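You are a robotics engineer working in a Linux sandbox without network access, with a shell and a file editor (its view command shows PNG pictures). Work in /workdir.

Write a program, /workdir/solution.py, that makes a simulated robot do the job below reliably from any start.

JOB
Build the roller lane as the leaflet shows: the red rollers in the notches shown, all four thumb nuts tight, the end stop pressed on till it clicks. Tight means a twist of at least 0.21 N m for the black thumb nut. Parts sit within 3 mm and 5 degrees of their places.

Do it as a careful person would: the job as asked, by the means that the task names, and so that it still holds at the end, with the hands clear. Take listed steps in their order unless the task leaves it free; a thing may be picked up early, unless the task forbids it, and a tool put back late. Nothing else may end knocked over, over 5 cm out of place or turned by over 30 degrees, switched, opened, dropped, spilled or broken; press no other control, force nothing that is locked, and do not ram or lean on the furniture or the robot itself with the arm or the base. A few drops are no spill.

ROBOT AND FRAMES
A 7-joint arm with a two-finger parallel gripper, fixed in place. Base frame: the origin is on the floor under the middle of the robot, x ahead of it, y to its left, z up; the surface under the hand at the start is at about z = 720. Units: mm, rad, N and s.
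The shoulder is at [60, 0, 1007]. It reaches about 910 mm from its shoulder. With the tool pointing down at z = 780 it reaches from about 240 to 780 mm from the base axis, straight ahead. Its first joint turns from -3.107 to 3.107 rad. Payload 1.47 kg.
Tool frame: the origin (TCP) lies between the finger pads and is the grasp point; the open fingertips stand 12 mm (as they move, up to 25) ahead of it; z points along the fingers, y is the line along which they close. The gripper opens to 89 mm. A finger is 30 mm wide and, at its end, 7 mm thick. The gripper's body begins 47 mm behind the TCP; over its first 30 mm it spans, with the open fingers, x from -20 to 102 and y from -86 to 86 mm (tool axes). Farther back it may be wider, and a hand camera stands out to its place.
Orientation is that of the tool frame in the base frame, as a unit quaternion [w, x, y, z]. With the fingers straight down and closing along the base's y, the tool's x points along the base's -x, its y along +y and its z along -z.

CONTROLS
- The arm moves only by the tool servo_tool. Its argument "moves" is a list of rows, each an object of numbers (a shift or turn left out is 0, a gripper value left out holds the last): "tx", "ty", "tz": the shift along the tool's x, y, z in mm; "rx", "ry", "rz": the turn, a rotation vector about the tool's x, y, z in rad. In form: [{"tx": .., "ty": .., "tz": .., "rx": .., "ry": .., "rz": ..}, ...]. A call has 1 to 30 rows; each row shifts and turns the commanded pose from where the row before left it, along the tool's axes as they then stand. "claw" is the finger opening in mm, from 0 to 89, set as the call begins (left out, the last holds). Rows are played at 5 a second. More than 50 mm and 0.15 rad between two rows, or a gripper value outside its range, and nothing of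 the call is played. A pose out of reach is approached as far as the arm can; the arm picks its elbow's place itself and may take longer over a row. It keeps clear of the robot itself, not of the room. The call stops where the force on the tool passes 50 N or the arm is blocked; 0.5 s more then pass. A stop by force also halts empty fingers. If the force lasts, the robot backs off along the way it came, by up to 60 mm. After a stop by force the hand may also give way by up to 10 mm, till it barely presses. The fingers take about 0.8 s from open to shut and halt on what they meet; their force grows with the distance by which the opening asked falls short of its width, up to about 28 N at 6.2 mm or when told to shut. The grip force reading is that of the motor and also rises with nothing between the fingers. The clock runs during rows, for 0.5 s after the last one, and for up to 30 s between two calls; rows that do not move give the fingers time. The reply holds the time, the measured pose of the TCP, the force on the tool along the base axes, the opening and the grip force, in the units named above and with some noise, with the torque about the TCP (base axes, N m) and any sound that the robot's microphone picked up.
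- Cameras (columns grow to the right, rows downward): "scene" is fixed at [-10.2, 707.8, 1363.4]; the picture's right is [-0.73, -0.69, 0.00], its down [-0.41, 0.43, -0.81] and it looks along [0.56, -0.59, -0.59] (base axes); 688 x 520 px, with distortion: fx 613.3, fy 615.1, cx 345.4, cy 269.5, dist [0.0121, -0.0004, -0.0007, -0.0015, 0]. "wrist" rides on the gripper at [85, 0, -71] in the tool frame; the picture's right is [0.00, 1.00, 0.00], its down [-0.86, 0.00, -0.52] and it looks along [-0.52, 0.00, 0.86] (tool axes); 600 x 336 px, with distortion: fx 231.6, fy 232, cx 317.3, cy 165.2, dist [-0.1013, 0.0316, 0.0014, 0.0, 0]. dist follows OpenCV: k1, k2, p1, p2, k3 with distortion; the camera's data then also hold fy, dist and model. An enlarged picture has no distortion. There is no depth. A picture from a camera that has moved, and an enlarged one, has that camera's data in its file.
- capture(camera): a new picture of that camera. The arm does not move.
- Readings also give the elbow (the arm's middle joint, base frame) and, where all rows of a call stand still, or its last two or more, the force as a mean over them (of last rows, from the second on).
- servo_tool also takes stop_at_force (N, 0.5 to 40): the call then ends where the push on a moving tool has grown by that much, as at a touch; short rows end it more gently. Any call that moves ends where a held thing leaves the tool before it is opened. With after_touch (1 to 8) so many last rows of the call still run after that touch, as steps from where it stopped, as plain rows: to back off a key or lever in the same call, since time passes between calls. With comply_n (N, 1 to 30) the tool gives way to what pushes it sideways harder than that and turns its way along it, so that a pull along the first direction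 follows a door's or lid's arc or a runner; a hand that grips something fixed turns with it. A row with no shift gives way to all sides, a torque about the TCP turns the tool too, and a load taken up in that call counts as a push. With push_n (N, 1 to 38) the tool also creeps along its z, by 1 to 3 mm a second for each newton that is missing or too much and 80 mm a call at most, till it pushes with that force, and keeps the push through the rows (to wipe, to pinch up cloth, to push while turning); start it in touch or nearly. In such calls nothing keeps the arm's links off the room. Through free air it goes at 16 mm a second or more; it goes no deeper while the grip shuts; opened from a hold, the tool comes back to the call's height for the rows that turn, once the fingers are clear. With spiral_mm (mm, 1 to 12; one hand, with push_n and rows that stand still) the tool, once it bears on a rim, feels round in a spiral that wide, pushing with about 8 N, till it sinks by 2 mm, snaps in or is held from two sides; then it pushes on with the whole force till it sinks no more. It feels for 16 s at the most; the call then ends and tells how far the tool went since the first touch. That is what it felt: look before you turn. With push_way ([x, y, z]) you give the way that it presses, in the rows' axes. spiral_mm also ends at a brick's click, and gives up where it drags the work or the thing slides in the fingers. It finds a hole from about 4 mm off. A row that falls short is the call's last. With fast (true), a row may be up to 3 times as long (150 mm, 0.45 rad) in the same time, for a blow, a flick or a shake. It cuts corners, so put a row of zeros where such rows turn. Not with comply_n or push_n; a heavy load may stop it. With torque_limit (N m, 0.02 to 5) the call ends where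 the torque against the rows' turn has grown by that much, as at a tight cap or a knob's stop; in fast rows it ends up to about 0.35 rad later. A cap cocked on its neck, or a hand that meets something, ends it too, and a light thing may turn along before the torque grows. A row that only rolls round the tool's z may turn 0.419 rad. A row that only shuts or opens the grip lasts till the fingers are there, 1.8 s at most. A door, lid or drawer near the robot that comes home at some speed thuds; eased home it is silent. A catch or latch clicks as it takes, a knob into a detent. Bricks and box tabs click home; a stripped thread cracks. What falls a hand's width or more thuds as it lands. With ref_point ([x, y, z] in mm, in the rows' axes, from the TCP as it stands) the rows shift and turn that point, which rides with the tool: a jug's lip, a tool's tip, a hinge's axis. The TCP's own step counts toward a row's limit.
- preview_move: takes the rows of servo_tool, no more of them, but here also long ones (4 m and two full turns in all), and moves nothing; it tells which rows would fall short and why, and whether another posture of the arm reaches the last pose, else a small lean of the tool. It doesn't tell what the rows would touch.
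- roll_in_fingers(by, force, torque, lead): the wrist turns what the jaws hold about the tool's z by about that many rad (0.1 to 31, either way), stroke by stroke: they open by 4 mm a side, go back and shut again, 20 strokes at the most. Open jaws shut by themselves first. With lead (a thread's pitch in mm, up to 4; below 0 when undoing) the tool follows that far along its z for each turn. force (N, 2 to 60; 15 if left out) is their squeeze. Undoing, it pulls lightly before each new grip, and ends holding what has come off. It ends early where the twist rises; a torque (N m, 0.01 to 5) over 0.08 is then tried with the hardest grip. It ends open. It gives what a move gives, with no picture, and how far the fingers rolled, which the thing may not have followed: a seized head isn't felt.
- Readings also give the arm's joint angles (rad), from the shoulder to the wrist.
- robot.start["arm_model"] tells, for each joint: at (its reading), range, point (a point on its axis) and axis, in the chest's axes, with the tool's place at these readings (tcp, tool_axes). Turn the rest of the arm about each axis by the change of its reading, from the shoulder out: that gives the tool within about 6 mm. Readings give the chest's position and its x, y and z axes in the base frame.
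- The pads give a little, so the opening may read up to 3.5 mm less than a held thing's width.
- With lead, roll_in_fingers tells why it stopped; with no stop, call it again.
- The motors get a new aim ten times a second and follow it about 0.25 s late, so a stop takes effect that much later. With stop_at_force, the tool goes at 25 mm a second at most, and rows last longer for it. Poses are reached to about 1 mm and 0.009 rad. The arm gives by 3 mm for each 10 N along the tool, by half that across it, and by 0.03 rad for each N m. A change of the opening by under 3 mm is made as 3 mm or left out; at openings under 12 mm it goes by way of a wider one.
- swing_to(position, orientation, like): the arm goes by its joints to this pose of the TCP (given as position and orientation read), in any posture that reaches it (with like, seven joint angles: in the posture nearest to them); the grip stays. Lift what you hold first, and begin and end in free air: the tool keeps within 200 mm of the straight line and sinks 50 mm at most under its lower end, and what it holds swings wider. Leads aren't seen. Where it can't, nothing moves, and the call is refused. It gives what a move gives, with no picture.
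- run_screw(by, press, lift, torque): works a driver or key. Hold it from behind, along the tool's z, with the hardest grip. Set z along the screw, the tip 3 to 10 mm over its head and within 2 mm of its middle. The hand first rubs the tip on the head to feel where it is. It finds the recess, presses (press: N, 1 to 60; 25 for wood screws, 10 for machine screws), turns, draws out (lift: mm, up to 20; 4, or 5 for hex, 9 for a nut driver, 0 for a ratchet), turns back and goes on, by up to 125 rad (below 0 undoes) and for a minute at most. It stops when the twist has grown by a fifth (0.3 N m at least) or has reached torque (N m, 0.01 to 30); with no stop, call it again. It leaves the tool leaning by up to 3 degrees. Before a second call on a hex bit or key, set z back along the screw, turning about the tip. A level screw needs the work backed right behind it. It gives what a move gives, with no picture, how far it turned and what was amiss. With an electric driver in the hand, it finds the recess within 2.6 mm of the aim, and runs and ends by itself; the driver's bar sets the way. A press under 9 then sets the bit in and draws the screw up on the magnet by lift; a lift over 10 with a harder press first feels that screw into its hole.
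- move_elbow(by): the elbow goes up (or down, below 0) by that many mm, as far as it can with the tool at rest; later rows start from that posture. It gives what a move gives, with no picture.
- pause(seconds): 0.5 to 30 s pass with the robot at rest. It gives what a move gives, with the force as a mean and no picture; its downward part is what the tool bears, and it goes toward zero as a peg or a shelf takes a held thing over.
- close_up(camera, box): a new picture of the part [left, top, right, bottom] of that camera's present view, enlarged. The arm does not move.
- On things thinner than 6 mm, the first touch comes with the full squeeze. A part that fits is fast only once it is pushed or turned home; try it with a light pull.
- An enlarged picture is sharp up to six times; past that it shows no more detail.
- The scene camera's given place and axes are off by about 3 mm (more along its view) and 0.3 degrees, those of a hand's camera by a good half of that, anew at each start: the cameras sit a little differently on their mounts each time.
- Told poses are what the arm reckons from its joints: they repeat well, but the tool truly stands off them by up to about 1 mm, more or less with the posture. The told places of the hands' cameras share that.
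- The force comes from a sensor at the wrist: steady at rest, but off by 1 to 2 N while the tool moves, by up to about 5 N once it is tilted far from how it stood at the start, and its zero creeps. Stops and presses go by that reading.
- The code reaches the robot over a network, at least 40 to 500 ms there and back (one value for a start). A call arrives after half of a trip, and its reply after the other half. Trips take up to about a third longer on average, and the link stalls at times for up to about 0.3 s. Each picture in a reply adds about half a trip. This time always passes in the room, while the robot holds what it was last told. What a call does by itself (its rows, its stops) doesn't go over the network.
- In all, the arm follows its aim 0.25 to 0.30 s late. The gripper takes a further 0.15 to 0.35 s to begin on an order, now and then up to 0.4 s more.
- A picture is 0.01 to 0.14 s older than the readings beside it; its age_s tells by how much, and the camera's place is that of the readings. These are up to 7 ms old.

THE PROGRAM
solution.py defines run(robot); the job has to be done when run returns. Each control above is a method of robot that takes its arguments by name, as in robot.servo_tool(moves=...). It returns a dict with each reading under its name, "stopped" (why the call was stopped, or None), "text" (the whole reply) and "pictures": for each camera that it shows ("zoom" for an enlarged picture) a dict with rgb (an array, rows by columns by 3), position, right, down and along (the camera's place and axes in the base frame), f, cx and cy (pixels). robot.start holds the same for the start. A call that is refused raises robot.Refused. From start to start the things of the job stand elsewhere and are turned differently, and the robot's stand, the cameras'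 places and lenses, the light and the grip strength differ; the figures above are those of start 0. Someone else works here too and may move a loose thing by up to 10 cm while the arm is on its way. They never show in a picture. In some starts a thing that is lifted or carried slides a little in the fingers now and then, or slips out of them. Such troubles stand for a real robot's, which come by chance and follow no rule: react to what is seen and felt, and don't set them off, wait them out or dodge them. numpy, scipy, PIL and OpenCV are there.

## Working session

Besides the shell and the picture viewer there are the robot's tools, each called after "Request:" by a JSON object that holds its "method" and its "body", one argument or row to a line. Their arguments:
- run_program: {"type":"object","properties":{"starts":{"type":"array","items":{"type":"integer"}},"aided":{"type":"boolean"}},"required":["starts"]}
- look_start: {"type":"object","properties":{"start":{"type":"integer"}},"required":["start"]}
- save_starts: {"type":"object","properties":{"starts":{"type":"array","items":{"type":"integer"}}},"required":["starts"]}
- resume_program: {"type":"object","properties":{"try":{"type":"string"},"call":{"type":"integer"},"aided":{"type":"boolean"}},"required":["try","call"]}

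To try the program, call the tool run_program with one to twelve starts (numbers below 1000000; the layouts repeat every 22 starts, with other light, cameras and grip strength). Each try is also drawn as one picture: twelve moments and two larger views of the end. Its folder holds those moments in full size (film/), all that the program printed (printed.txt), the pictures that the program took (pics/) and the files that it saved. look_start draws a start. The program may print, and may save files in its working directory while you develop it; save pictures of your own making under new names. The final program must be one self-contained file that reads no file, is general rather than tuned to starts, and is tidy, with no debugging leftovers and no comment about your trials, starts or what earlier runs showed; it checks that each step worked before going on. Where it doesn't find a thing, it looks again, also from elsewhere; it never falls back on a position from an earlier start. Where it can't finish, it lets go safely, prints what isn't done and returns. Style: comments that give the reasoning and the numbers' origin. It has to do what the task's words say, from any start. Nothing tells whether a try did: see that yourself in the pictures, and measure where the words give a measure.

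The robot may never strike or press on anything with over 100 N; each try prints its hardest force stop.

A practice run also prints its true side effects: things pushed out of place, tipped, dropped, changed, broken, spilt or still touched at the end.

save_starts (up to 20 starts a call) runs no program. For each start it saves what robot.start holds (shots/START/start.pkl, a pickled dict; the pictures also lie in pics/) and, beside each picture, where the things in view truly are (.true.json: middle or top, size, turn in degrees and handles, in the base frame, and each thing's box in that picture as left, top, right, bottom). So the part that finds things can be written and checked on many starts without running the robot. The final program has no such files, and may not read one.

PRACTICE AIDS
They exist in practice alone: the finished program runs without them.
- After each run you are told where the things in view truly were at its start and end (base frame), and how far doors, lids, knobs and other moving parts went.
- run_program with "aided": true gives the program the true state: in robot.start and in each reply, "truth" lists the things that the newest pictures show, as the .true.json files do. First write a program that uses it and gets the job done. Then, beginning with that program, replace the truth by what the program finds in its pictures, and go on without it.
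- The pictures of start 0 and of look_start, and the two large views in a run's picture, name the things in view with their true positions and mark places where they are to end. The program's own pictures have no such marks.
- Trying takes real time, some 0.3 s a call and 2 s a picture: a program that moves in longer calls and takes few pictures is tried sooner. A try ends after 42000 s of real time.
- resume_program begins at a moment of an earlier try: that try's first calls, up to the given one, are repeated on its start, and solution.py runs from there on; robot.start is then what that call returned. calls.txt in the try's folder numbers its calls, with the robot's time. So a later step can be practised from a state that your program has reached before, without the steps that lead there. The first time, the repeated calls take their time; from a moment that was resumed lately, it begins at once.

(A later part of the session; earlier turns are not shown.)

```bash
cd /workdir && cat src/40_arm.py src/50_plan.py
```

```text
# ---------------------------------------------------------------------------------------------
# The arm
# ---------------------------------------------------------------------------------------------
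DOWN = np.diag([-1.0, 1.0, -1.0])       # fingers down, the camera on the robot's side
OPEN, SHUT = 89.0, 0.1
Posture = collections.namedtuple('Posture', 'stretch twist bend roll')


def tool_axes(yaw, lean=(0, 0, 0)):
    """The tool pointing down, turned about the vertical and then leant by a rotation vector."""
    return turn(lean) @ turn(0, 0, yaw) @ DOWN


def yaw_and_lean(where):
    lean = turn_onto(-UP, where[:3, 2])
    return heading((lean.T @ where[:3, :3] @ DOWN)[:, 0]), turn_vector(lean)


class Arm:
    """Moves the tool to poses in the base frame, and takes the wrist camera's pictures."""

    def __init__(self, robot):
        self.robot = robot
        start, model = robot.start, robot.start['arm_model']
        self.snapped = False            # whether something has been heard to click home
        self.note(start)
        chest, points = np.array(start['chest position']), np.array(model['point'])
        tool = pose(chest + model['tcp'],
                    Rotation.from_matrix(np.array(model['tool_axes']).T).as_matrix())
        self.aim = tool                 # the commanded pose, from which rows count
        self.camera = Camera(start['pictures']['wrist'])
        self.mount = inverse(tool) @ told_pose(start['pictures']['wrist'])
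        self.shoulder = chest + points[1]
        # The wrist's centre lies behind the TCP and off the tool's axis.
        wrist = carry(inverse(tool), chest + points[5])
        self.wrist_back, self.wrist_aside = -wrist[2], np.hypot(*wrist[:2])
        self.upper, self.fore = (np.linalg.norm(points[i + 2] - points[i]) for i in (1, 3))
        # The elbow is cranked: the forearm's own axis points lower than the line to the wrist.
        self.crank = np.arccos(abs(unit(points[5] - points[3]) @ model['axis'][4]))
        self.holding = False

    def note(self, reply):
        w, x, y, z = reply['orientation']
        self.reply = reply
        self.tool = pose(reply['position'], Rotation.from_quat([x, y, z, w]).as_matrix())
        self.opening = reply['opening']
        self.snapped |= bool(re.search('snap|click', str(reply.get('heard'))))
        return reply

    def posture(self, where):
        """With the elbow up: the stretch left in mm, and the wrist's three joint angles."""
        fingers = where[:3, 2]
        forearm = on_axis = where[:3, 3] - self.wrist_back * fingers - self.shoulder
        for _ in range(3):
            outward = unit(forearm - (forearm @ fingers) * fingers)
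            wrist = on_axis - self.wrist_aside * outward
            span = np.linalg.norm(wrist)
            along = (span ** 2 + self.upper ** 2 - self.fore ** 2) / (2 * span)
            rise = np.sqrt(max(0.0, self.upper ** 2 - along ** 2))
            elbow_axis = unit(np.cross(UP, wrist))
            upper_arm = (along * wrist + rise * np.cross(wrist, elbow_axis)) / span
            forearm = unit(turn(self.crank * elbow_axis) @ (wrist - upper_arm))
        twist = angle_between(unit(np.cross(forearm, fingers)), elbow_axis)
        return Posture(self.upper + self.fore - span, twist, angle_between(forearm, fingers),
                       -heading(outward @ where[:3, :3]))

    def reaches(self, where, spare=1.0, roll=True):
        """Whether a pose is within the arm's stretch, and clear of the wrist's limits.

        A wrist that passes through straight, or twists far, comes out in another posture."""
        posture = self.posture(where)
        # The task's inner limit, 240 mm from the base axis, is 180 mm from the shoulder.
        near = np.hypot(*(backed(where, self.wrist_back)[:2, 3] - self.shoulder[:2]))
        return (posture.stretch > 12 * spare and near > 160 + 20 * spare
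                and posture.twist < 2.0 - 0.2 * spare and posture.bend > 0.12 + 0.08 * spare
                and (abs(posture.roll) < 3.0 - 0.3 * spare or not roll))

    def is_contorted(self):
        """Whether the joints have drifted out of the elbow-up posture that `posture` assumes."""
        joints = self.reply['joint angles']
        return abs(joints[2]) > 1.9 or abs(joints[4]) > 2.4 or joints[5] < 0

    def path(self, start, goal, step=45.0):
        """Poses on the straight way, turning the way round that keeps the last joint in range."""
        (yaw, lean), (goal_yaw, goal_lean) = yaw_and_lean(start), yaw_and_lean(goal)
        shift, spin = goal[:3, 3] - start[:3, 3], wrap(goal_yaw - yaw)
        roll = self.reply['joint angles'][6] if start is self.aim else self.posture(start).roll
        ways = []
        for spin in (spin, spin - np.copysign(2 * np.pi, spin)):
            turning = abs(spin) + np.linalg.norm(goal_lean - lean)
            count = int(np.ceil(max(1, np.linalg.norm(shift) / step, turning / 0.13)))
            ways.append([pose(start[:3, 3] + shift * t, tool_axes(yaw + spin * t, lean + (goal_lean - lean) * t))
                         for t in np.arange(1, count + 1) / count])
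            if abs(np.unwrap([roll] + [self.posture(where).roll for where in ways[-1]])[-1]) < np.pi or turning < 0.1:
                return ways[-1]
        return ways[0]

    def route(self, goals, step):
        poses = [self.aim]
        for goal in goals:
            if goal is goals[-1] or not np.allclose(goal, poses[-1], atol=1e-4):
                poses += self.path(poses[-1], goal, step)
        return poses[1:]

    def follow(self, poses, rest=2, **options):
        """Plays poses as rows, then `rest` still ones. False if the call was stopped."""
        poses = list(poses) + [poses[-1]] * rest
        while poses:
            batch, poses = [self.aim] + poses[:30], poses[30:]
            steps = [inverse(a) @ b for a, b in zip(batch, batch[1:])]
            rows = [dict(zip(('tx', 'ty', 'tz', 'rx', 'ry', 'rz'),
                             map(float, np.r_[s[:3, 3], turn_vector(s[:3, :3])]))) for s in steps]
            stopped = self.note(self.robot.servo_tool(moves=rows, **options))['stopped']
            self.aim = batch[-1]
            if stopped:
                # The commanded pose stays on the way, as far along as the tool got.
                gaps = [inverse(p) @ self.tool for p in batch]
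                nearest = np.argmin([np.linalg.norm(np.r_[g[:3, 3], 200 * turn_vector(g[:3, :3])])
                                     for g in gaps])
                close = np.linalg.norm(turn_vector(gaps[nearest][:3, :3])) < 0.015
                self.aim = pose(self.tool[:3, 3], (batch[nearest] if close else self.tool)[:3, :3])
            if self.holding and self.opening < 8:       # every part is 16 mm thick or more
                self.holding = False
                raise Setback('it slipped out of the fingers')
            if stopped:
                return False
        return True

    def move(self, *goals, step=45.0, **options):
        """Goes through free air by straight lines."""
        arrived = self.follow(self.route(goals, step), **options)
        miss = inverse(self.aim) @ self.tool
        if not arrived or np.linalg.norm(miss[:3, 3]) > 6:
            self.aim = self.tool
            if arrived:
                raise OutOfReach('the arm fell short')
            raise Setback('the arm was stopped (%s)' % self.reply['stopped'])
        # Rows count from a commanded pose that is never told, so its estimate drifts. Pull it
        # toward the readings, but gently: they scatter by 0.5 mm and 0.005 rad about it.
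        self.aim = self.aim @ pose(0.5 * miss[:3, 3], turn(0.15 * turn_vector(miss[:3, :3])))

    def feel(self, goal, force, step=2.0, **options):
        """Goes slowly until a touch. Gives the distance that was left."""
        self.follow(self.path(self.aim, goal, step), rest=0, stop_at_force=force, **options)
        return float(np.linalg.norm(goal[:3, 3] - self.tool[:3, 3]))

    def find_hole(self, force):
        """Feels round in a small spiral, pushing straight down, until the held part sinks."""
        self.follow([self.aim], push_n=force, spiral_mm=2.0, push_way=(-self.aim[2, :3]).tolist())
        self.aim = pose(self.tool[:3, 3], self.aim[:3, :3])

    def bear_down(self, zero, most):
        """From a touch, presses straight down until a click or a force; then eases off.

        Under load the arm gives outward by 0.4 mm for each mm that it gives upward, which would
        jam a push fit. So each step leads inward, and yields to what side force is left."""
        inward = unit((self.shoulder - self.aim[:3, 3]) * (1, 1, 0))
        way, force = [self.aim], np.zeros(3)
        while not self.snapped and force[2] < most and len(way) < 35:       # about 2 N a step
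            way.append(shifted(self.aim, 0.15 * force * (1, 1, 0) + 1.5 * (0.4 * inward - UP)))
            if not self.follow(way[-1:], rest=3):
                break
            force = self.reply['mean force'] - zero
        self.follow(way[::-2] + way[:1], rest=0)

    def settle(self, goal, within=0.35, yaw_within=0.02):
        """Reaches a pose more closely than one move does.

        The controller ignores errors under about 0.7 mm and 0.005 rad, and what is left stays
        during straight moves. So step off and come back until the rest is small."""
        self.move(goal)
        for attempt in range(14):
            tool = self.view().tool if yaw_within < 0.005 else self.tool
            shift = tool[:2, 3] - goal[:2, 3]
            yaw = turn_vector(tool[:3, :3] @ goal[:3, :3].T)[2]
            lenient = 1 + attempt / 10
            if abs(yaw) > yaw_within * lenient:
                twist = np.sign(yaw) * (0.012 + 0.004 * (attempt % 4))
                self.aim = pose(self.aim[:3, 3], turn(0, 0, 0.25 * yaw) @ self.aim[:3, :3])
                self.move(pose(goal[:3, 3], turn(0, 0, twist) @ goal[:3, :3]), goal)
            elif np.linalg.norm(shift) > within * lenient:
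                self.move(raised(goal, 2.5), goal)
            else:
                return

    def grip(self, opening):
        self.holding = False
        self.follow([self.aim], rest=0, claw=float(opening))
        self.follow([self.aim], rest=0)

    def roll(self, by, torque):
        """Screws a nut on. The thread's pitch is 1 mm."""
        reply = self.note(self.robot.roll_in_fingers(by=by, lead=1.0, torque=torque))
        self.aim = self.tool
        return reply

    def load(self):
        """The force and the torque on the tool, at rest."""
        reply = self.note(self.robot.pause(seconds=0.5))
        return np.array(reply.get('mean force', reply['ft_force'])), np.array(reply['moment'])

    def swing(self, goal):
        """Goes by the joints into the plain elbow-up posture."""
        x, y, z, w = map(float, Rotation.from_matrix(goal[:3, :3]).as_quat())
        like = [float(heading(goal[:3, 3] - self.shoulder)), 0.0, 0.0, 1.9, 0.0, 1.2, float(self.posture(goal).roll)]
        try:
            self.note(self.robot.swing_to(position=goal[:3, 3].tolist(), orientation=[w, x, y, z],
                                          like=like))
            self.aim = self.tool
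        except self.robot.Refused:      # rows get there too, though in the present posture
            self.move(goal)

    def view(self, points=None):
        """A wrist picture, enlarged so that it just holds the points if any are given."""
        if points is None:
            picture = self.robot.capture(camera='wrist')['pictures']['wrist']
        else:
            whole = View(self.camera.lens, self.camera)
            whole.told = self.tool @ self.mount
            pixels = np.clip(whole.project(points)[0], 0, whole.size)
            low, high = pixels.min(axis=0), pixels.max(axis=0)
            # The enlargement is sharp up to six times; past 1.3 it gains nothing on the whole.
            size = max(1 / 6, *((high - low) / whole.size)) * whole.size
            if size[0] > whole.size[0] / 1.3:
                return self.view()
            low = np.clip((low + high - size) / 2, 0, whole.size - size)
            box = [float(v) for v in (*low, *(low + size))]
            picture = self.robot.close_up(camera='wrist', box=box)['pictures']['zoom']
        # The camera's axes are told more finely than the tool's quaternion.
        return View(picture, self.camera, told_pose(picture) @ inverse(self.mount), self.opening)


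# ---------------------------------------------------------------------------------------------
# Planning: where the hand fits
# ---------------------------------------------------------------------------------------------
FAR = 15.0          # clearances are not told apart beyond this
APPROACH = 60.0     # the straight way in to a part along the fingers, and out again
BEYOND = (180, 105)     # parts are looked for, and the hand goes, so far beside and behind the mat


class Room:
    """The known things on the table, as points that the hand keeps clear of."""

    def __init__(self, lane, mat, leaflet, loose):
        self.lane, self.mat = lane, mat
        points = [lane.surface()] + [part.surface() for part in loose]
        if leaflet is not None:     # 6 mm in front of the sheet, for the error of its pose
            points.append(carry(leaflet, box_points(*np.array(LEAFLET), 10.0) + 6 * UP))
        self.points = np.vstack(points)

    def without(self, part):
        rest = copy.copy(self)
        rest.points = self.points[part.gap_to(self.points) > 0.01]
        return rest

    def floor(self, points):
        """The height of the plate, mat or table under points."""
        on_plate, on_mat = ((np.abs(carry(inverse(thing.pose), points)[..., :2]) < np.add(half, 1.5)).all(axis=-1)
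                            for thing, half in ((self.lane, PLATE_HALF), (self.mat, MAT_HALF)))
        return self.lane.middle[2] - PLATE * ~on_plate - MAT * ~(on_plate | on_mat)

    def clearance(self, tool, opening, held=None):
        """The hand's least distance from things, and that of a part it holds."""
        boxes, corners = hand_boxes(round(opening))
        corners = carry(tool, corners.reshape(-1, 3))
        if held:
            held = held.at(tool @ held.pose)
            corners = np.vstack([corners, held.corners()])
        low, high = corners.min(axis=0) - FAR, corners.max(axis=0) + FAR
        near = self.points[self.points[:, 2] > low[2]]
        near = near[((near > low) & (near < high)).all(axis=1)]
        local = carry(inverse(tool), near)
        local[:, 1] = np.abs(local[:, 1])
        gaps = np.maximum(boxes[:, None, 0] - local, local - boxes[:, None, 1]).max(axis=2)
        return min(gaps.min(initial=FAR), held.gap_to(near).min(initial=FAR) if held else FAR,
                   self.fence(corners))

    def fence(self, points):
        """How far points keep from the back of the table, where tall things stand unmeasured."""
        x, y, _ = carry(inverse(self.mat.pose), points).T
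        beside, behind = np.add(MAT_HALF, BEYOND)
        return np.minimum(y + behind, np.maximum(beside - np.abs(x), y + MAT_Y)).min()

    def headroom(self, tool, *openings):
        """The height of the hand's lowest corner over what lies under it."""
        corners = np.array([hand_boxes(round(opening))[1] for opening in openings])
        corners = carry(tool, corners.reshape(-1, 3))
        return (corners[:, 2] - self.floor(corners)).min()

    def way_in(self, tool, opening, least):
        """The least clearance on the way in to a pose; it stops looking once under `least`."""
        gap = FAR
        for distance in np.linspace(0, APPROACH, 6):
            gap = min(gap, self.clearance(backed(tool, distance), opening))
            if gap < least:
                break
        return gap


@functools.lru_cache(None)
def grips(kind):
    """Ways to grip a kind of part, as arrays: costs, the tool's poses in its frame, and widths.

    The fingers close along an axis of the part and may lean about that axis. Their tips go a
    depth past a point of the part, which may lie aside from the pads' middle."""
    half, flips = HALF[kind], (0, np.pi)
    if kind in BARS:        # near the middle, and on a rail between two notches
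        ways = [(0.02 * (20 - depth) + abs(along) / 50, turn(0, 0, flip), 0, (along, 0, half[2]), 0, depth, 16)
                for flip in flips for depth in (18, 13, 10, 8, 6.5) for along in (0, -38, 38)]
        ways += [(0, turn(quarter * np.pi / 2, 0, 0) @ turn(0, 0, flip), 0,     # to tip it over
                  turn(quarter * np.pi / 2, 0, 0)[:, 2] * half, 0, 7.5, 2 * half[1 + quarter % 2])
                 for quarter in (1, 2, 3) for flip in flips]
    elif kind in ROLLERS:   # the tips just past the axis, since the lane has no room for more
        ways = [(abs(along) / 100 + abs(roll) + 0.1 * (4.5 - depth), turn(roll, 0, 0) @ turn(0, 0, flip),
                 lean, (along, 0, 0), 0, depth, 24)
                for flip in flips for roll in (0, -0.15, 0.15, -0.3, 0.3, -0.42, 0.42)
                for lean in 0.075 * np.arange(-12, 13) for along in (0, -15, 15, -30, 30, -45, 45)
                for depth in (4.5, 2.5, 1, -1, -3) if depth + 10 * abs(np.sin(lean)) > 2]
    elif kind == 'nut':
        ways = [(0.06 * (7.5 - depth) + abs(aside) / 40, turn(0, 0, spin), lean,
                 (0, 0, np.mean(NUT_HEAD)), aside, depth, 28)
                for spin in np.radians(range(0, 360, 15)) for lean in np.radians(range(-180, 180, 6))
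                for aside in (0, -7, 7, -10, 10) for depth in (7.5, 5, 3, 1.5, 0)]
    else:                   # the end stop: across its width or its thickness, best near its top
        ways = [(0.03 * (10 - depth) + (20 - height) / 50, turn(0, 0, quarter * np.pi / 2), lean,
                 (0, 0, height), 0, depth, 2 * half[1 - quarter % 2])
                for quarter in range(4) for lean in np.radians(np.arange(-180, 180, 7.5))
                for height in (20, 10, 0) for depth in (10, 5, 0)]
        ways += [(0.3 + 0.03 * (10 - depth) + abs(along) / 50, turn(flip + np.pi / 2, 0, 0), lean,
                  (0, along, 0), 0, depth, 2 * half[2])     # or end to end, only to move it
                 for flip in flips for lean in np.radians(np.arange(-180, 180, 7.5))
                 for along in (0, -12, 12) for depth in (10, 5, 0)]
    tools = []
    for _, facing, lean, point, aside, depth, width in ways:
        axes = facing @ turn(0, lean, 0) @ DOWN
        tools.append(pose(point + axes @ (aside, 0, depth - tip_reach(width)), axes))
    return np.array([way[0] for way in ways]), np.array(tools), np.array([way[-1] for way in ways])


def levelled(part):
    """A part's pose; that of a round one is turned about its axis until its y lies level."""
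    x, y, z = part.pose[2, :3]
    if part.kind in ROLLERS:
        return part.pose @ turned(np.arctan2(-y, z), 0, 0)
    return part.pose @ turned(0, 0, np.arctan2(y, x)) if part.kind == 'nut' else part.pose


def alike(goal, held):
    """The poses in which a held part sits as it does at `goal`, by its symmetry."""
    if held.kind == 'nut':
        return [goal @ turned(0, 0, spin) for spin in np.radians(np.arange(0, 360, 15))]
    roll = 0.0
    if held.kind in ROLLERS:        # rolled so that the fingers close level and point down
        roll = np.arctan2(held.pose[2, 1], held.pose[2, 2]) + np.pi
    return [goal @ turned(0, 0, flip) @ turned(roll, 0, 0) for flip in (0, np.pi)]


def plan_release(arm, room, held, width, goals, start):
    """The best (cost, tool pose, opening) to let go of a held part at one of the goals, or None."""
    tools = [where @ inverse(held.pose) for goal in goals for where in alike(goal, held)]
    tools = [tool for tool in tools if tool[2, 2] < -0.42]      # leaning by up to 65 degrees
    best = None
    costs = [angle_between(tool[:3, 2], -UP) + 0.04 * abs(arm.posture(tool).roll)
             + 0.04 * angle_between(tool[:3, 0], start[:3, 0]) for tool in tools]
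    for cost, tool in sorted(zip(costs, tools), key=lambda way: way[0]):
        if best and cost > best[0]:
            break
        if not (arm.reaches(tool) and arm.reaches(raised(tool, 70)) and room.headroom(tool, width) > 1):
            continue
        # A hand that has set its part into the lane is placed to half a millimetre.
        lowering = min(room.clearance(raised(tool, height), width) for height in (0, 10, 25, 45))
        for opening in (width + 10, width + 4) if lowering > 0.3 else ():
            gap = min(lowering, room.way_in(tool, opening, -0.5), 10 * room.headroom(tool, opening))
            total = cost + 0.1 * max(0, 3 - gap) + 0.05 * (opening < width + 10)
            if gap > -0.5 and (not best or total < best[0]):
                best = (total, tool, opening)
    return best


def plan_grip(arm, room, part, goals, failed=()):
    """The best (cost, tool pose, opening, width) to pick a part for one of the goals, or None.

    Grips like the tool poses that have `failed` before are shunned."""
    costs, tools, widths = grips(part.kind)
    tools = levelled(part) @ tools
    in_part = inverse(part.pose) @ tools
    # Sift all grips at once by how far the hand leans and how low its tips go, here and there.
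    tips = tip_reach(widths)

    def lean_and_tips(where):
        up = np.einsum('j,njk->nk', where[2], in_part)
        drop = 15 * np.abs(up[:, 0]) + (widths / 2 + 7) * np.abs(up[:, 1]) - tips * up[:, 2]
        return np.where(up[:, 3] - drop > room.floor(where[:3, 3]), np.arccos(np.clip(-up[:, 2], -1, 1)), 9)

    lean, last_lean = lean_and_tips(part.pose), 0.0
    if part.kind not in ROLLERS:        # a roller can be set down however it is rolled
        ends = {tuple(np.round(where[2], 3)): where for goal in goals for where in alike(goal, part)}
        last_lean = np.min([lean_and_tips(where) for where in ends.values()], axis=0)
    costs = np.where((lean < 0.99) & (last_lean < 1.14), costs + lean + last_lean, np.inf)
    for other in failed:
        near = np.linalg.norm(tools[:, :3, 3] - other[:3, 3], axis=1) < 12
        costs += 0.4 * (near & (tools[:, :3, 0] @ other[:3, 0] > 0.9))
    best, emptied, last_lean = (np.inf,), room.without(part), last_lean + 0 * lean
    for way in np.argsort(costs, kind='stable'):
        if costs[way] >= best[0]:
            break
        tool, width = tools[way], widths[way]
        if not (arm.reaches(tool) and arm.reaches(raised(tool, 80), 0.5)):
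            continue
        # Open wide where there is room: that forgives an error in the part's pose.
        gap, opening = max(((room.way_in(tool, width + extra, 0.8) - 0.01 * extra, width + extra)
                            for extra in (16, 10, 6) if room.headroom(tool, width + extra, width) > 1.2),
                           default=(0, 0))
        cost = costs[way] + 0.04 * abs(arm.posture(tool).roll) + 0.15 * max(0, 4.9 - gap)
        if gap > 0.8 and cost < best[0]:
            release = plan_release(arm, emptied, part.at(inverse(in_part[way])), width, goals, tool)
            if release and cost - last_lean[way] + release[0] < best[0]:
                best = (cost - last_lean[way] + release[0], tool, opening, width)
    return best if best[1:] else None
```

```bash
cd /workdir && cat src/60_job.py
```

```text
# ---------------------------------------------------------------------------------------------
# Getting about, and knowing where things are
# ---------------------------------------------------------------------------------------------
SAFE = TABLE + MAT + PLATE + 76     # the hand travels above this: 10 mm over the tallest part
HOME = pose((480, 0, 1050), tool_axes(np.pi, (0, -0.35, 0)))    # sees the whole table ahead


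class Workplace:
    """Knows where the lane and the loose parts are, and moves the hand among them."""

    def __init__(self, robot):
        self.arm = Arm(robot)
        self.lane = self.mat = self.leaflet = None
        self.loose = []
        self.doubtful, self.refuted = [], []    # what else looked like parts, and was not
        self.surveys = 0
        self.held = None            # the part in the fingers, with its pose in the tool's frame

    def room(self):
        return Room(self.lane, self.mat, self.leaflet, self.loose)

    def lowest(self, tool):
        corners = hand_boxes(round(self.arm.opening))[1].reshape(-1, 3)
        if self.held:
            corners = np.vstack([corners, self.held.corners()])
        return carry(tool, corners)[:, 2].min()

    def travel(self, goal, opening=None):
        """Takes the lowest route over the parts that is within reach and clear of everything."""
        arm = self.arm
        if arm.is_contorted() and not self.held:
            self.straighten()
        options = {'claw': float(opening)} if opening else {}
        try:
            arm.move(*self.route_to(goal, opening), step=30.0 if self.held else 45.0, **options)
        except OutOfReach:
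            self.straighten()
            arm.move(*self.route_to(goal, opening), step=30.0 if self.held else 45.0, **options)

    def route_to(self, goal, opening):
        arm, room, start = self.arm, self.room(), self.arm.aim

        def gap(tool):
            return min(room.clearance(tool, claw, self.held) for claw in {arm.opening, opening or arm.opening})

        def over(tool, rise):
            return raised(tool, max(0.0, SAFE + rise - self.lowest(tool)))

        near = np.linalg.norm(goal[:2, 3] - start[:2, 3]) < 25 and angle_between(goal[:3, 0], start[:3, 0]) < 0.3
        routes = [[goal]] * int(near) + [[over(start, rise), over(goal, rise), goal] for rise in (0, 25, 70)]
        # Else by way of the open space over the mat, where the hand can turn freely.
        middle = np.r_[np.clip(self.mat.middle[0], 420, 520), (start[1, 3] + goal[1, 3]) / 2, SAFE + 110]
        routes.append([over(start, 0), pose(middle, start[:3, :3]), pose(middle, goal[:3, :3]), over(goal, 0), goal])
        least = min(8.0, gap(start), gap(goal)) - 0.5
        for route in routes:
            if all(arm.reaches(tool, 0.0, roll=False) and gap(tool) > least for tool in arm.route(route, 20.0)):
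                return route
        raise OutOfReach('there is no clear way for the hand')

    def straighten(self):
        """Draws the hand up and in as it is turned, then swings the arm into its plain posture."""
        arm = self.arm
        arm.follow(arm.path(arm.aim, raised(arm.aim, max(0.0, SAFE + 20 - self.lowest(arm.aim))), 20.0))
        arm.follow(arm.path(arm.aim, pose(HOME[:3, 3], arm.aim[:3, :3])))
        arm.swing(HOME)

    def look(self, target, distance, yaw, off=0.15, lean=0.0, slant=(0, 0, 0), points=None):
        """Takes a picture of a target that appears `off` behind the fingers' direction.

        `lean` tips the hand away from the robot and `slant` moves the camera against that
        direction. Where that pose is not to be had, the nearest one that is will do."""
        arm, room = self.arm, self.room()
        outward = unit(np.cross(target - arm.shoulder, UP))
        changes = sorted((2 * (farther - 1) + abs(more - 0.01) + awkward + 1 - share, farther, more, spin, share)
                         for farther in (1, 1.3, 1.6) for more in 0.15 * np.arange(-2, 7)
                         for spin, awkward in ((0, 0), (np.pi, 0.01), (np.pi / 2, 0.8), (-np.pi / 2, 0.8))
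                         for share in (1, 0.5, 0))
        for _, farther, more, spin, share in changes:
            axes = tool_axes(yaw + spin, outward * (lean + more))
            sight = unit(axes @ (-np.sin(off), 0, np.cos(off)) + np.multiply(share, slant))
            tool = pose(target - farther * distance * sight - axes @ arm.mount[:3, 3], axes)
            if arm.reaches(tool) and self.lowest(tool) > SAFE and room.clearance(tool, arm.opening, self.held) > 12:
                self.travel(tool)
                view = arm.view(points)
                if self.held:
                    view.hide(carry(view.tool, self.held.corners(1.0)))
                return view
        raise Setback('no place from which to look')

    def yaw_along(self, direction):
        """Of the two yaws that lay the tool's x along a direction, the one nearer its present."""
        yaw = yaw_and_lean(self.arm.aim)[0]
        return yaw + wrap(2 * (heading(direction) - yaw)) / 2

    def find_lane(self):
        """Finds the bare plate from high up, looking to the sides too if need be."""
        for side in (0, 250, -250):
            self.arm.swing(shifted(HOME, (0, side, 0)))
            view = self.arm.view()
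            arrow = find_plate(view)
            if arrow:
                self.lane = Lane(arrow.pose)
                self.mat = Part('mat', arrow.pose @ pose((0, MAT_Y, -PLATE)))
                return
        raise Setback('the base plate is not to be seen')

    def overlook(self):
        """Pictures from straight above of the mat and its surroundings, 340 mm up.

        Each further set is taken from other places, where glare and shadows fall differently."""
        self.arm.grip(OPEN)
        spots = [(-330, -130), (0, -130), (330, -130), (330, 90), (0, 90), (-330, 90)]
        aside = turn(0, 0, 2.4 * self.surveys) @ (0, 50 * bool(self.surveys), 0)
        spots = carry(self.mat.pose, np.c_[spots, np.zeros(6)] + aside)
        if abs(spots[0, 1] - self.arm.aim[1, 3]) > abs(spots[2, 1] - self.arm.aim[1, 3]):
            spots = spots[[2, 1, 0, 5, 4, 3]]
        self.surveys += 1
        return [self.look(spot, 340, np.pi, off=0.35, lean=0.35) for spot in spots]

    def survey(self, views=None):
        """Finds the parts that are still loose: on the mat, or somewhat beyond it."""
        views = views or self.overlook()
        corners = carry(self.mat.pose, np.c_[rectangle(0, 0, *np.add(MAT_HALF, BEYOND)), np.zeros(4)])
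        left = collections.Counter(KIT) - collections.Counter(part.kind for part in self.lane.built)
        found = find_parts(views, np.c_[corners.min(axis=0), corners.max(axis=0)][:2], left, self.lane)
        # What a close look has refuted before comes last, unless it is much clearer now.
        found.sort(key=lambda part: 0.25 * is_known([part], self.refuted) - part.quality)
        self.loose, self.doubtful = [], []
        for part in found:
            x, _, z = carry(inverse(self.leaflet), part.middle)
            if z > 0 or not LEAFLET[0][0] < x < LEAFLET[1][0]:      # else it is a drawing
                left[part.kind] -= 1
                (self.loose if left[part.kind] >= 0 else self.doubtful).append(part)

    def read_leaflet(self, views):
        """The red rollers' notches. The leaflet is looked for in the views, then all round."""
        # The hand is turned sideways, so that the picture's long side reaches out to the leaflet.
        further = (self.look(carry(self.mat.pose, (x, y, 60)), 380, np.pi / 2, off=0.35, slant=(0.5, 0, 0))
                   for y in (-230, 0) for x in (200, -200, 500, -500))
        for view in itertools.chain(views, further):
            reading = read_panel(view)
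            if reading:
                self.leaflet = reading[1]
                frame = carry(self.leaflet, np.c_[rectangle(0, 0, *np.add(PANEL_HALF, 25)), np.zeros(4)])
                close = read_panel(self.look(self.leaflet[:3, 3], 280, self.yaw_along(self.leaflet[:3, 0]), off=0.3,
                                             slant=-0.7 * self.leaflet[:3, 2] * (1, 1, 0), points=frame))
                if close and close[0] == reading[0]:
                    self.leaflet = close[1]
                    return close[0]
        raise Setback('the leaflet could not be read')

    def stud_views(self):
        """Close-ups from above of the four corners. A held bar would hide what is right below."""
        yaw = self.yaw_along(self.lane.pose[:3, 0])
        spots = carry(self.lane.pose, np.c_[STUDS, np.full(4, 30)])
        first = np.argmin(np.linalg.norm(spots - self.arm.aim[:3, 3], axis=1))
        slant = 0.3 * self.lane.pose[:3, 1] * bool(self.held and self.held.kind != 'nut')
        return [self.look(spot, 160, yaw, off=0.12, slant=slant * np.sign(slant @ (spot - self.lane.middle)),
                          points=spot + box_points((-32, -32, -30), (32, 32, 30)))
                for spot in np.roll(spots, -first, axis=0)]

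    def calibrate(self):
        """Measures the plate, and with it how the camera sits on the hand: both follow from
        seeing the same arrow and studs with the hand turned and leant in several ways."""
        arm, middle = self.arm, self.lane.middle
        frame = carry(self.lane.pose, box_points((-110, -50, 0), (110, 50, 0)))
        views = [self.look(middle, 230, yaw * np.pi, off=0.2, lean=lean, points=frame)
                 for yaw, lean in ((1.5, 0), (1, 0.4), (1, 0), (1, -0.3), (0.5, 0))]
        level = (5, 5, 3, 0.001, 0.001, 0.02)
        arrow = fit(views, Part('arrow', self.lane.pose), level, (6, 4, 3, 2, 1, 1), arm.camera)
        self.lane = Lane(arrow.pose)
        self.lane = fit(views + self.stud_views(), self.lane, level, (2, 1.5, 1, 1), arm.camera)
        if self.lane.quality < 0.6:
            raise Setback('the base plate could not be measured')

    def refind_lane(self):
        """Looks for the lane from high up, in case someone has moved it by up to 10 cm."""
        view = self.look(self.lane.middle, 340, np.pi, off=0.35, lean=0.35)
        starts = [self.lane.at(self.lane.pose @ pose((x, y, 0), turn(0, 0, yaw)))
                  for x, y in itertools.product(range(-100, 101, 25), repeat=2) for yaw in (-0.15, 0, 0.15)]
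        rough = sorted((fit([view], start, slides(20, 0.15), (20, 14, 9, 5)) for start in starts),
                       key=lambda lane: -lane.quality)
        self.lane = best_fit([view], rough[:10], slides(10, 0.05), (6, 4, 3, 2))

    def measure_lane(self):
        """Measures where the plate has slid to. Gives the close-ups that were taken."""
        for attempt in range(3):
            if attempt == 2:
                self.refind_lane()
            views = self.stud_views()
            starts = [self.lane.at(self.lane.pose), fit(views, self.lane, slides(15, 0.06), (16, 11, 7, 4))]
            for start in starts:        # the parts have play; only the plate itself is exact
                start.bare = True
            self.lane = best_fit(views, starts, slides(2, 0.01), (3, 2, 1, 1))
            self.lane.bare = False
            if self.lane.quality > 0.6:
                return views
        raise Setback('the lane is not where it was')

    def close_views(self, part):
        """Two close-ups of a part from either side; of a bar, one at each end."""
        lengthwise = part.kind in BARS + ROLLERS
        yaw = self.yaw_along(part.pose[:3, 0]) if lengthwise else np.pi + heading(part.middle)
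        across, views = tool_axes(yaw)[:, 1], []
        for side in (1, -1):
            if part.kind in BARS:
                end = part.pose @ pose((side * (STUD_X - 25), 0, 0))
                frame = carry(end, box_points((-50, -25, -14), (50, 25, 14)))
                views.append(self.look(end[:3, 3], 190, yaw, slant=0.3 * side * across, points=frame))
            else:
                views.append(self.look(part.middle, 210, yaw, off=0.35 if lengthwise else 0.2,
                                       slant=0.45 * side * across, points=part.corners(16)))
        return views
```

```bash
cd /workdir && sed -n 1,330p src/70_build.py
```

```text
# ---------------------------------------------------------------------------------------------
# Building
# ---------------------------------------------------------------------------------------------
# The quality that a part has at the least in a close-up.
SURE = {'rail': 0.75, 'guide': 0.75, 'stop': 0.7, 'white': 0.55, 'red': 0.55, 'nut': 0.72}
# How far a part may be off in the fingers. The flat pads fix its place across them and two of
# its turns. A guide shows nothing by which to tell its place along itself.
IN_HAND = {'rail': (3, 0.7, 2, 0.01, 0.03, 0.002), 'guide': (0.01, 0.7, 2, 0.01, 0.03, 0.002),
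           'white': (5, 0.7, 2, 1e-4, 0.08, 0.02), 'red': (5, 0.7, 2, 1e-4, 0.08, 0.02),
           'nut': (0.5, 2, 2, 0.04, 0.04, 1e-4), 'stop': (2, 2, 2, 0.05, 0.05, 0.05)}
# How far over its seat a part first meets the lane: at the studs' tops, the rails' or the tab's.
ENTRY = {'rail': STUD_TOP, 'guide': STUD_TOP - 28, 'white': 12.0, 'red': 12.0,
         'nut': STUD_TOP - 44 - THREAD, 'stop': 2 * TAB_HALF[2]}
ATTEMPTS = 8
TIGHT = 0.3         # N m: the task's 0.21 with a margin for the error of the wrist's reading


def roller_seat(x):
    return pose((x, 0, AXLE_Z), turn(0, 0, np.pi / 2))


def offset(part, goal):
    """How far a part is from a goal: in mm, and in rad about the axes that tell."""
    miss = inverse(goal) @ part.pose
    axes = {'nut': [2], 'white': [0], 'red': [0]}.get(part.kind, [0, 2])
    return (np.linalg.norm(miss[:3, 3]),
            max(np.arccos(min(1, miss[2, 2] if axis == 2 else abs(miss[0, 0]))) for axis in axes))


class Builder(Workplace):
    """Puts the parts into the lane. Seats are poses in the lane's frame."""

    def __init__(self, robot):
        super().__init__(robot)
        self.origin = None          # where the held part lay
        self.width = 0.0            # and the width by which it is held
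        self.at_seat = False        # whether a part may have been left on the present seat
        self.failed = []            # the tool's poses for grips that did not work

    def inspect(self, part):
        """Takes a close look at a loose part. Gives it with its exact pose, and the views."""
        views = self.close_views(part)
        seen = best_fit(views, ways_to_lie(part), ROUGH[part.kind], (7, 5, 3, 2, 1.5, 1))
        self.loose = [other for other in self.loose if other is not part]
        if min(support([view], seen) for view in views) < 0.8 * SURE[part.kind] or not has_colour(views, seen):
            self.refuted.append(part)
            if part.quality > SURE[part.kind] + 0.1:    # it was plain to see, so it has been moved
                raise Setback('it is not where it was seen')
            return None, views
        if part.kind == 'stop':
            seen = self.right_way_up(seen)
        if part.kind == 'nut' and abs(seen.pose[2, 2]) > np.cos(0.13):
            # So small a tilt is the pictures' error: a nut rests flat, or tipped onto its rim.
            flat = turn_onto(seen.pose[:3, 2], UP * np.sign(seen.pose[2, 2])) @ seen.pose[:3, :3]
            seen = fit(views, seen.at(pose(seen.middle, flat)), (2, 2, 2, 1e-4, 1e-4, 1e-4), (1.5, 1, 1))
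        self.loose.append(seen)
        return seen, views

    def right_way_up(self, stop):
        """Sets the end stop's z to point away from its socket, which shows as a dark hollow."""
        if stop.pose[:3, 2] @ (UP - 0.5 * unit(stop.middle * (1, 1, 0))) < 0:
            stop = stop.at(stop.pose @ turned(np.pi, 0, 0))     # z now points up, or at the robot
        end, axis = stop.pose @ pose((0, 0, HALF['stop'][2])), stop.pose[:3, 2]
        yaw = self.yaw_along(stop.pose[:3, 1])
        view = self.look(end[:3, 3], 200, yaw, slant=-axis * (1, 1, 0), points=stop.corners(5))
        hollow, rim = (np.median(view.colours(carry(end, [(x, y, 0) for x in (-3, 0, 3) for y in ys]))[:, 0])
                       for ys in ((-7, 0, 7), (-22, -18, 18, 22)))
        return stop.at(stop.pose @ turned(np.pi * (abs(np.log(hollow / rim)) > 0.2), 0, 0))

    def pick(self, part, views, goals):
        """Picks a part up by a grip with which it can be set down at one of the goals."""
        arm, failed = self.arm, self.failed
        firm = (0.4, 0.4, 0.4) + (0.001 if abs(part.pose[2, 2]) > 0.999 and part.kind == 'nut' else 0.4,) * 3
        for _ in range(3):
            grip = plan_grip(arm, self.room(), part, goals, failed)
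            if not grip:
                raise Setback('the hand has no room to grip it')
            _, tool, opening, self.width = grip
            self.failed = failed + [tool]
            self.travel(backed(tool, APPROACH), opening)
            view = arm.view(part.corners(10))       # it may have been moved meanwhile
            seen = fit(views + [view], part, np.multiply(ROUGH[part.kind], firm), (2.5, 1.5, 1))
            if support([view], seen) < 0.3:
                raise Setback('it is no longer where it was')
            tool = seen.pose @ inverse(part.pose) @ tool
            moved = np.abs(seen.corners() - part.corners()).max()
            self.loose[self.loose.index(part)] = part = seen
            if moved < 2.5:
                break
        arm.move(backed(tool, APPROACH - 5), rest=0)
        left = arm.feel(tool, 5.0, step=4.0)
        if left > 4:
            arm.move(backed(arm.aim, APPROACH - left))
            raise Setback('the fingers met something')
        if arm.reply['stopped']:        # they touch the table: do not scrape along it
            arm.move(raised(arm.aim, 1.0))
        arm.grip(0)
        if abs(arm.opening - self.width + 1) > 3.5:     # the pads give by up to 3.5 mm
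            self.let_go(opening)
            raise Setback('the fingers missed it')
        # Closing has squared the part up between the pads.
        hold = inverse(arm.tool) @ part.pose
        closing = (inverse(part.pose) @ tool)[:3, 1]
        hold = pose(hold[:3, 3] * (1, 0, 1), turn_onto(hold[:3, :3] @ closing, np.array([0, 1.0, 0])) @ hold[:3, :3])
        self.loose.remove(part)
        self.held, self.origin, arm.holding = part.at(hold), part.pose, True
        arm.move(raised(arm.aim, 8), raised(arm.aim, 45), step=12.0)
        self.failed = failed

    def let_go(self, opening):
        self.held = None
        self.arm.grip(opening)
        self.arm.move(backed(self.arm.aim, APPROACH), step=20.0)

    def measure_hold(self):
        """Measures how the part sits in the fingers, where it may have slid. Gives the view."""
        held = self.held.at(self.arm.tool @ self.held.pose)
        view = self.arm.view(held.corners(8))
        held, slack = held.at(view.tool @ self.held.pose), IN_HAND[held.kind]
        seen = fit([view], held, slack, (3, 2, 1.5, 1, 1))
        if seen.quality < 1.2 * SURE[held.kind]:
            slid = [held.at(view.tool @ pose((x, 0, z), turn(0, tilt, 0)) @ self.held.pose)
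                    for x in (0, -5, 5)[:1 if held.kind == 'guide' else 3] for z in (0, 4) for tilt in (0, -0.12, 0.12)]
            other = best_fit([view], slid, np.multiply(slack, (1.5, 1, 1.5, 1, 2, 1)), (6, 4, 3, 2, 1.5, 1, 1))
            seen = other if other.quality > seen.quality + 0.05 else seen
        if seen.quality < 0.7 * SURE[held.kind]:
            raise Setback('it does not sit in the fingers as it should')
        miss = inverse(held.pose) @ seen.pose
        if held.kind == 'guide' and abs(miss[2, 3]) < 4.5 and abs(miss[2, 0]) < 0.025:
            # A dark fringe makes a guide look wider, and so nearer and tilted, by that much.
            seen.pose = held.pose @ pose((0, miss[1, 3], 0), turn(0, 0, heading(miss[:3, 0])))
        self.held = seen.at(inverse(view.tool) @ seen.pose)
        return view

    def release_for(self, goals):
        release = plan_release(self.arm, self.room(), self.held, self.width, goals, self.arm.aim)
        if not release:
            raise Setback('the hand has no room to set it down')
        return release[1:]

    def touch_down(self, goals):
        """Lowers the held part onto the table at one of the goals. Gives the opening to let go."""
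        tool, opening = self.release_for(goals)
        self.travel(raised(tool, 40))
        self.arm.feel(raised(tool, -2), 4.0, step=3.0)
        return opening

    def set_down(self, goals):
        """Lays the held part on the table at one of the goals, and gives it as it lies."""
        opening = self.touch_down(goals)
        self.loose.append(self.held.at(self.arm.tool @ self.held.pose))
        self.let_go(opening)
        return self.loose[-1]

    def fetch(self, kind, seat):
        """Picks up the handiest part of a kind, if need be after laying it down another way."""
        room, goals = self.room(), [self.lane.pose @ seat]

        def difficulty(part):
            others = room.without(part).points
            crowding = 30 - np.clip(part.gap_to(others[others[:, 2] > TABLE + 8]).min(), 0, 30)
            in_the_way = room.floor(part.middle) > self.lane.middle[2] - 1      # it lies on the lane
            return (crowding / 100 - part.quality - in_the_way
                    + np.linalg.norm(part.middle - goals[0][:3, 3]) / 2000)

        sure, doubtful = ([part for part in parts if part.kind == kind] for parts in (self.loose, self.doubtful))
        awkward = None
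        for part in sorted(sure, key=difficulty) + doubtful[:5]:
            for _ in range(4):      # turning a part right over takes two stops on the way
                part, views = self.inspect(part)
                if not part:
                    break
                if plan_grip(self.arm, self.room(), part, goals):
                    return self.pick(part, views, goals)
                places = self.stopover(part, goals)
                if not places:
                    awkward = part, views
                    break
                self.pick(part, views, places)
                part = self.set_down(places)
        if not awkward:
            raise Setback('none is to be seen')
        if awkward[0].fallen and self.tip_over(*awkward):
            raise Setback('it had fallen over')
        self.drag_clear(awkward[0])
        raise Setback('the hand had no room to grip it')

    def free_places(self, part, up):
        """For each free spot of the mat, a part's poses there with its axis `up` pointing up."""
        room, height = self.room().without(part), np.abs(up) @ HALF[part.kind]
        # Before the lane and beside it, but not on the chocks between which the rollers lay.
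        spots = [(0, 85), (-330, -120), (330, -120)] + [(0, y) for y in (135, 60, 110, 35)]
        if part.kind not in BARS:
            spots += itertools.product((-110, 110, -200, 200), (85, 135, 40))
        for x, y in spots:
            places = [pose(carry(self.mat.pose, (x, y, height)), turn(0, 0, yaw) @ turn_onto(up, UP))
                      for yaw in np.radians(range(0, 360, 30))]
            places = [place for place in places if part.at(place).gap_to(room.points).min() > 18
                      and np.ptp(room.floor(part.at(place).corners())) == 0]
            if places:
                yield places

    def stopover(self, part, goals):
        """Free places to which a part can be moved now, and from which it can go on; or [].

        A nut that lay on its head is held by a corner of the pads. To stand it on its rim, the
        pads' other corner has to stay clear of the mat, so it is let go a few mm above that."""
        arm, room = self.arm, self.room()
        if part.fallen or not plan_grip(arm, room, part, [raised(part.pose, 4)]):
            return []
        ups = np.eye(3)[::-1] if part.kind in ('nut', 'stop') else [UP]
        upright = next(self.free_places(part, UP), goals)
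        for onward, drop, up in itertools.product((goals, upright), (0, 4, 7), ups):
            for places in itertools.islice(self.free_places(part, up), 4):
                if plan_grip(arm, room, part, [raised(place, drop) for place in places]):
                    places = [raised(place, drop) for place in places
                              if plan_grip(arm, room.without(part), part.at(place), onward)]
                    if places and plan_grip(arm, room, part, places):
                        return places
        return []

    def tip_over(self, part, views):
        """Turns a fallen bar by a quarter toward upright. False if there is no room for that.

        It can be rolled onto an edge by 38 degrees before a finger meets the mat. A rail
        balances only at 60, so the jaws open a little and the upper one draws it over,
        rising by a quarter of its way as the bar's corner does."""
        arm, lying = self.arm, np.round(part.pose[2, :3]) * (0, 1, 1)
        up = np.cos(0.66) * lying + np.sin(0.66) * (UP if lying[1] else np.array([0, 1.0, 0]))
        ways = [(plan_grip(arm, self.room(), part, places), places)
                for places in self.free_places(part, unit(up))]
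        ways = [(grip[0], places) for grip, places in ways if grip]
        if ways:
            places = min(ways, key=lambda way: way[0])[1]
            self.pick(part, views, places)
            self.touch_down(places)
            arm.grip(self.width + 4)
            back = -unit(arm.aim[:3, 2] * (1, 1, 0))
            arm.move(shifted(arm.aim, 24 * (back + UP / 4)), step=3.0)
            self.let_go(self.width + 10)
        return bool(ways)

    def drag_clear(self, part):
        """Drags a part away from its neighbours, with the shut fingertips on its top."""
        arm, room = self.arm, self.room().without(part)
        heights = part.surface()[:, 2]
        others = room.points[room.points[:, 2] > heights.min() + 3]
        top = part.middle * (1, 1, 0) + UP * (heights.max() + tip_reach(0))
        across = heading(part.pose[:3, 0]) + np.pi / 2
        step = 180 if part.kind in BARS + ROLLERS else 30
        way = max((turn(0, 0, across + angle)[:, 0] for angle in np.radians(range(0, 360, step))),
                  key=lambda way: part.at(shifted(part.pose, 14 * way)).gap_to(others).min())
        for ahead, flip in itertools.product((-7, 0, 5, 10), (0, np.pi)):
            tool = pose(top + ahead * way, tool_axes(self.yaw_along(way) + flip))
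            if arm.reaches(tool) and min(room.way_in(shifted(tool, way * on - 4 * UP), SHUT, 1) for on in (0, 28)) > 1:
                self.travel(raised(tool, 35), SHUT)
                arm.feel(raised(tool, -4), 3.0)
                pressed = raised(arm.aim, -3)       # about 5 N
                arm.move(pressed, shifted(pressed, 28 * way), step=4.0)
                return arm.move(raised(arm.aim, APPROACH), step=20.0)

    def insert(self, seat):
        """Lowers the held part onto its seat and lets go of it."""
        arm, kind = self.arm, self.held.kind
        hover = ENTRY[kind] + 25
        for attempt in range(4):
            if attempt:
                self.measure_lane()
            self.travel(raised(self.release_for([self.lane.pose @ seat])[0], hover))
            self.measure_hold()
            self.check_lane(seat)
            tool, opening = self.release_for([self.lane.pose @ seat])
            self.travel(raised(tool, hover))
            arm.settle(raised(tool, ENTRY[kind] + 4), *((0.35, 0.0015) if kind in BARS else (0.9,) if kind in ROLLERS else (0.4,)))
            self.at_seat, arm.snapped = True, False
            if self.lower(tool):
                return self.let_go(opening)
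            arm.move(raised(tool, hover), step=10.0)
        raise Setback('it does not go in')

    def check_lane(self, seat):
        """Makes sure from where the hand is that the lane still stands where it was measured."""
        view = self.arm.view()
        view.hide(carry(view.tool, self.held.corners(1.0)))
        seen = fit([view], self.lane, slides(2, 0.005), (4, 2.5, 1.5, 1))
        if seen.quality < 0.35 or np.linalg.norm((seen.pose - self.lane.pose) @ seat[:, 3]) > 1.2:
            self.measure_lane()

    def lower(self, tool):
        """Feels the held part down to its seat. False if it is caught on the way."""
        arm, kind = self.arm, self.held.kind
        if kind in BARS:
            # A bar that rests on one stud hardly pushes back, but it pries at the wrist.
            _, before = arm.load()
            if arm.feel(raised(tool, ENTRY[kind] - 5), 4.0, step=1.5) > 2:
                return False
            if np.linalg.norm(arm.load()[1] - before) > 0.15:
                return False
        # Once they are half way on, a bar or nut stays on its studs and the end stop on its tab.
        enough = {'nut': 5.0, 'stop': 11.0, 'rail': 6.0, 'guide': 6.0}.get(kind, 2.0)
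        arm.feel(raised(tool, -2), 4.0, step=3.0 if kind in BARS else 1.5)
        if arm.tool[2, 3] - tool[2, 3] > enough:
            if kind in ('nut', 'stop'):
                arm.find_hole(6.0)
            else:
                arm.feel(raised(tool, -2), 7.0, step=1.5)
        return arm.tool[2, 3] - tool[2, 3] <= enough

    def seen_on_seat(self, kind, seat, views, play=0.0):
        """The part on a seat, within the task's 3 mm and 5 degrees and up to `play` higher; or None."""
        goal = self.lane.pose @ seat
        slack = (1.5, 1.5, 1.5, 1e-4 if kind in ROLLERS else 0.02, 0.02, 1e-4 if kind == 'nut' else 0.02)
        seen = best_fit(views, [Part(kind, raised(goal, up)) for up in np.arange(0, play + 1, 3)], slack, (3, 2, 1.5, 1))
        distance, angle = offset(seen, raised(goal, np.clip(seen.middle[2] - goal[2, 3], 0, play)))
        if seen.quality > 0.7 * SURE[kind] and distance < 3 and angle < np.radians(5) and has_colour(views, seen):
            return seen
        return None

    def confirm(self, kind, seat):
        """Measures the lane anew, and notes the part as built if it sits on its seat."""
        if kind not in ROLLERS:     # those are too light a touch to move the plate
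            self.lane.built.append(Part(kind, seat))
            try:
                views = self.measure_lane()
            finally:
                self.lane.built.pop()
        if kind not in BARS:
            views = self.close_views(Part(kind, self.lane.pose @ seat))
```

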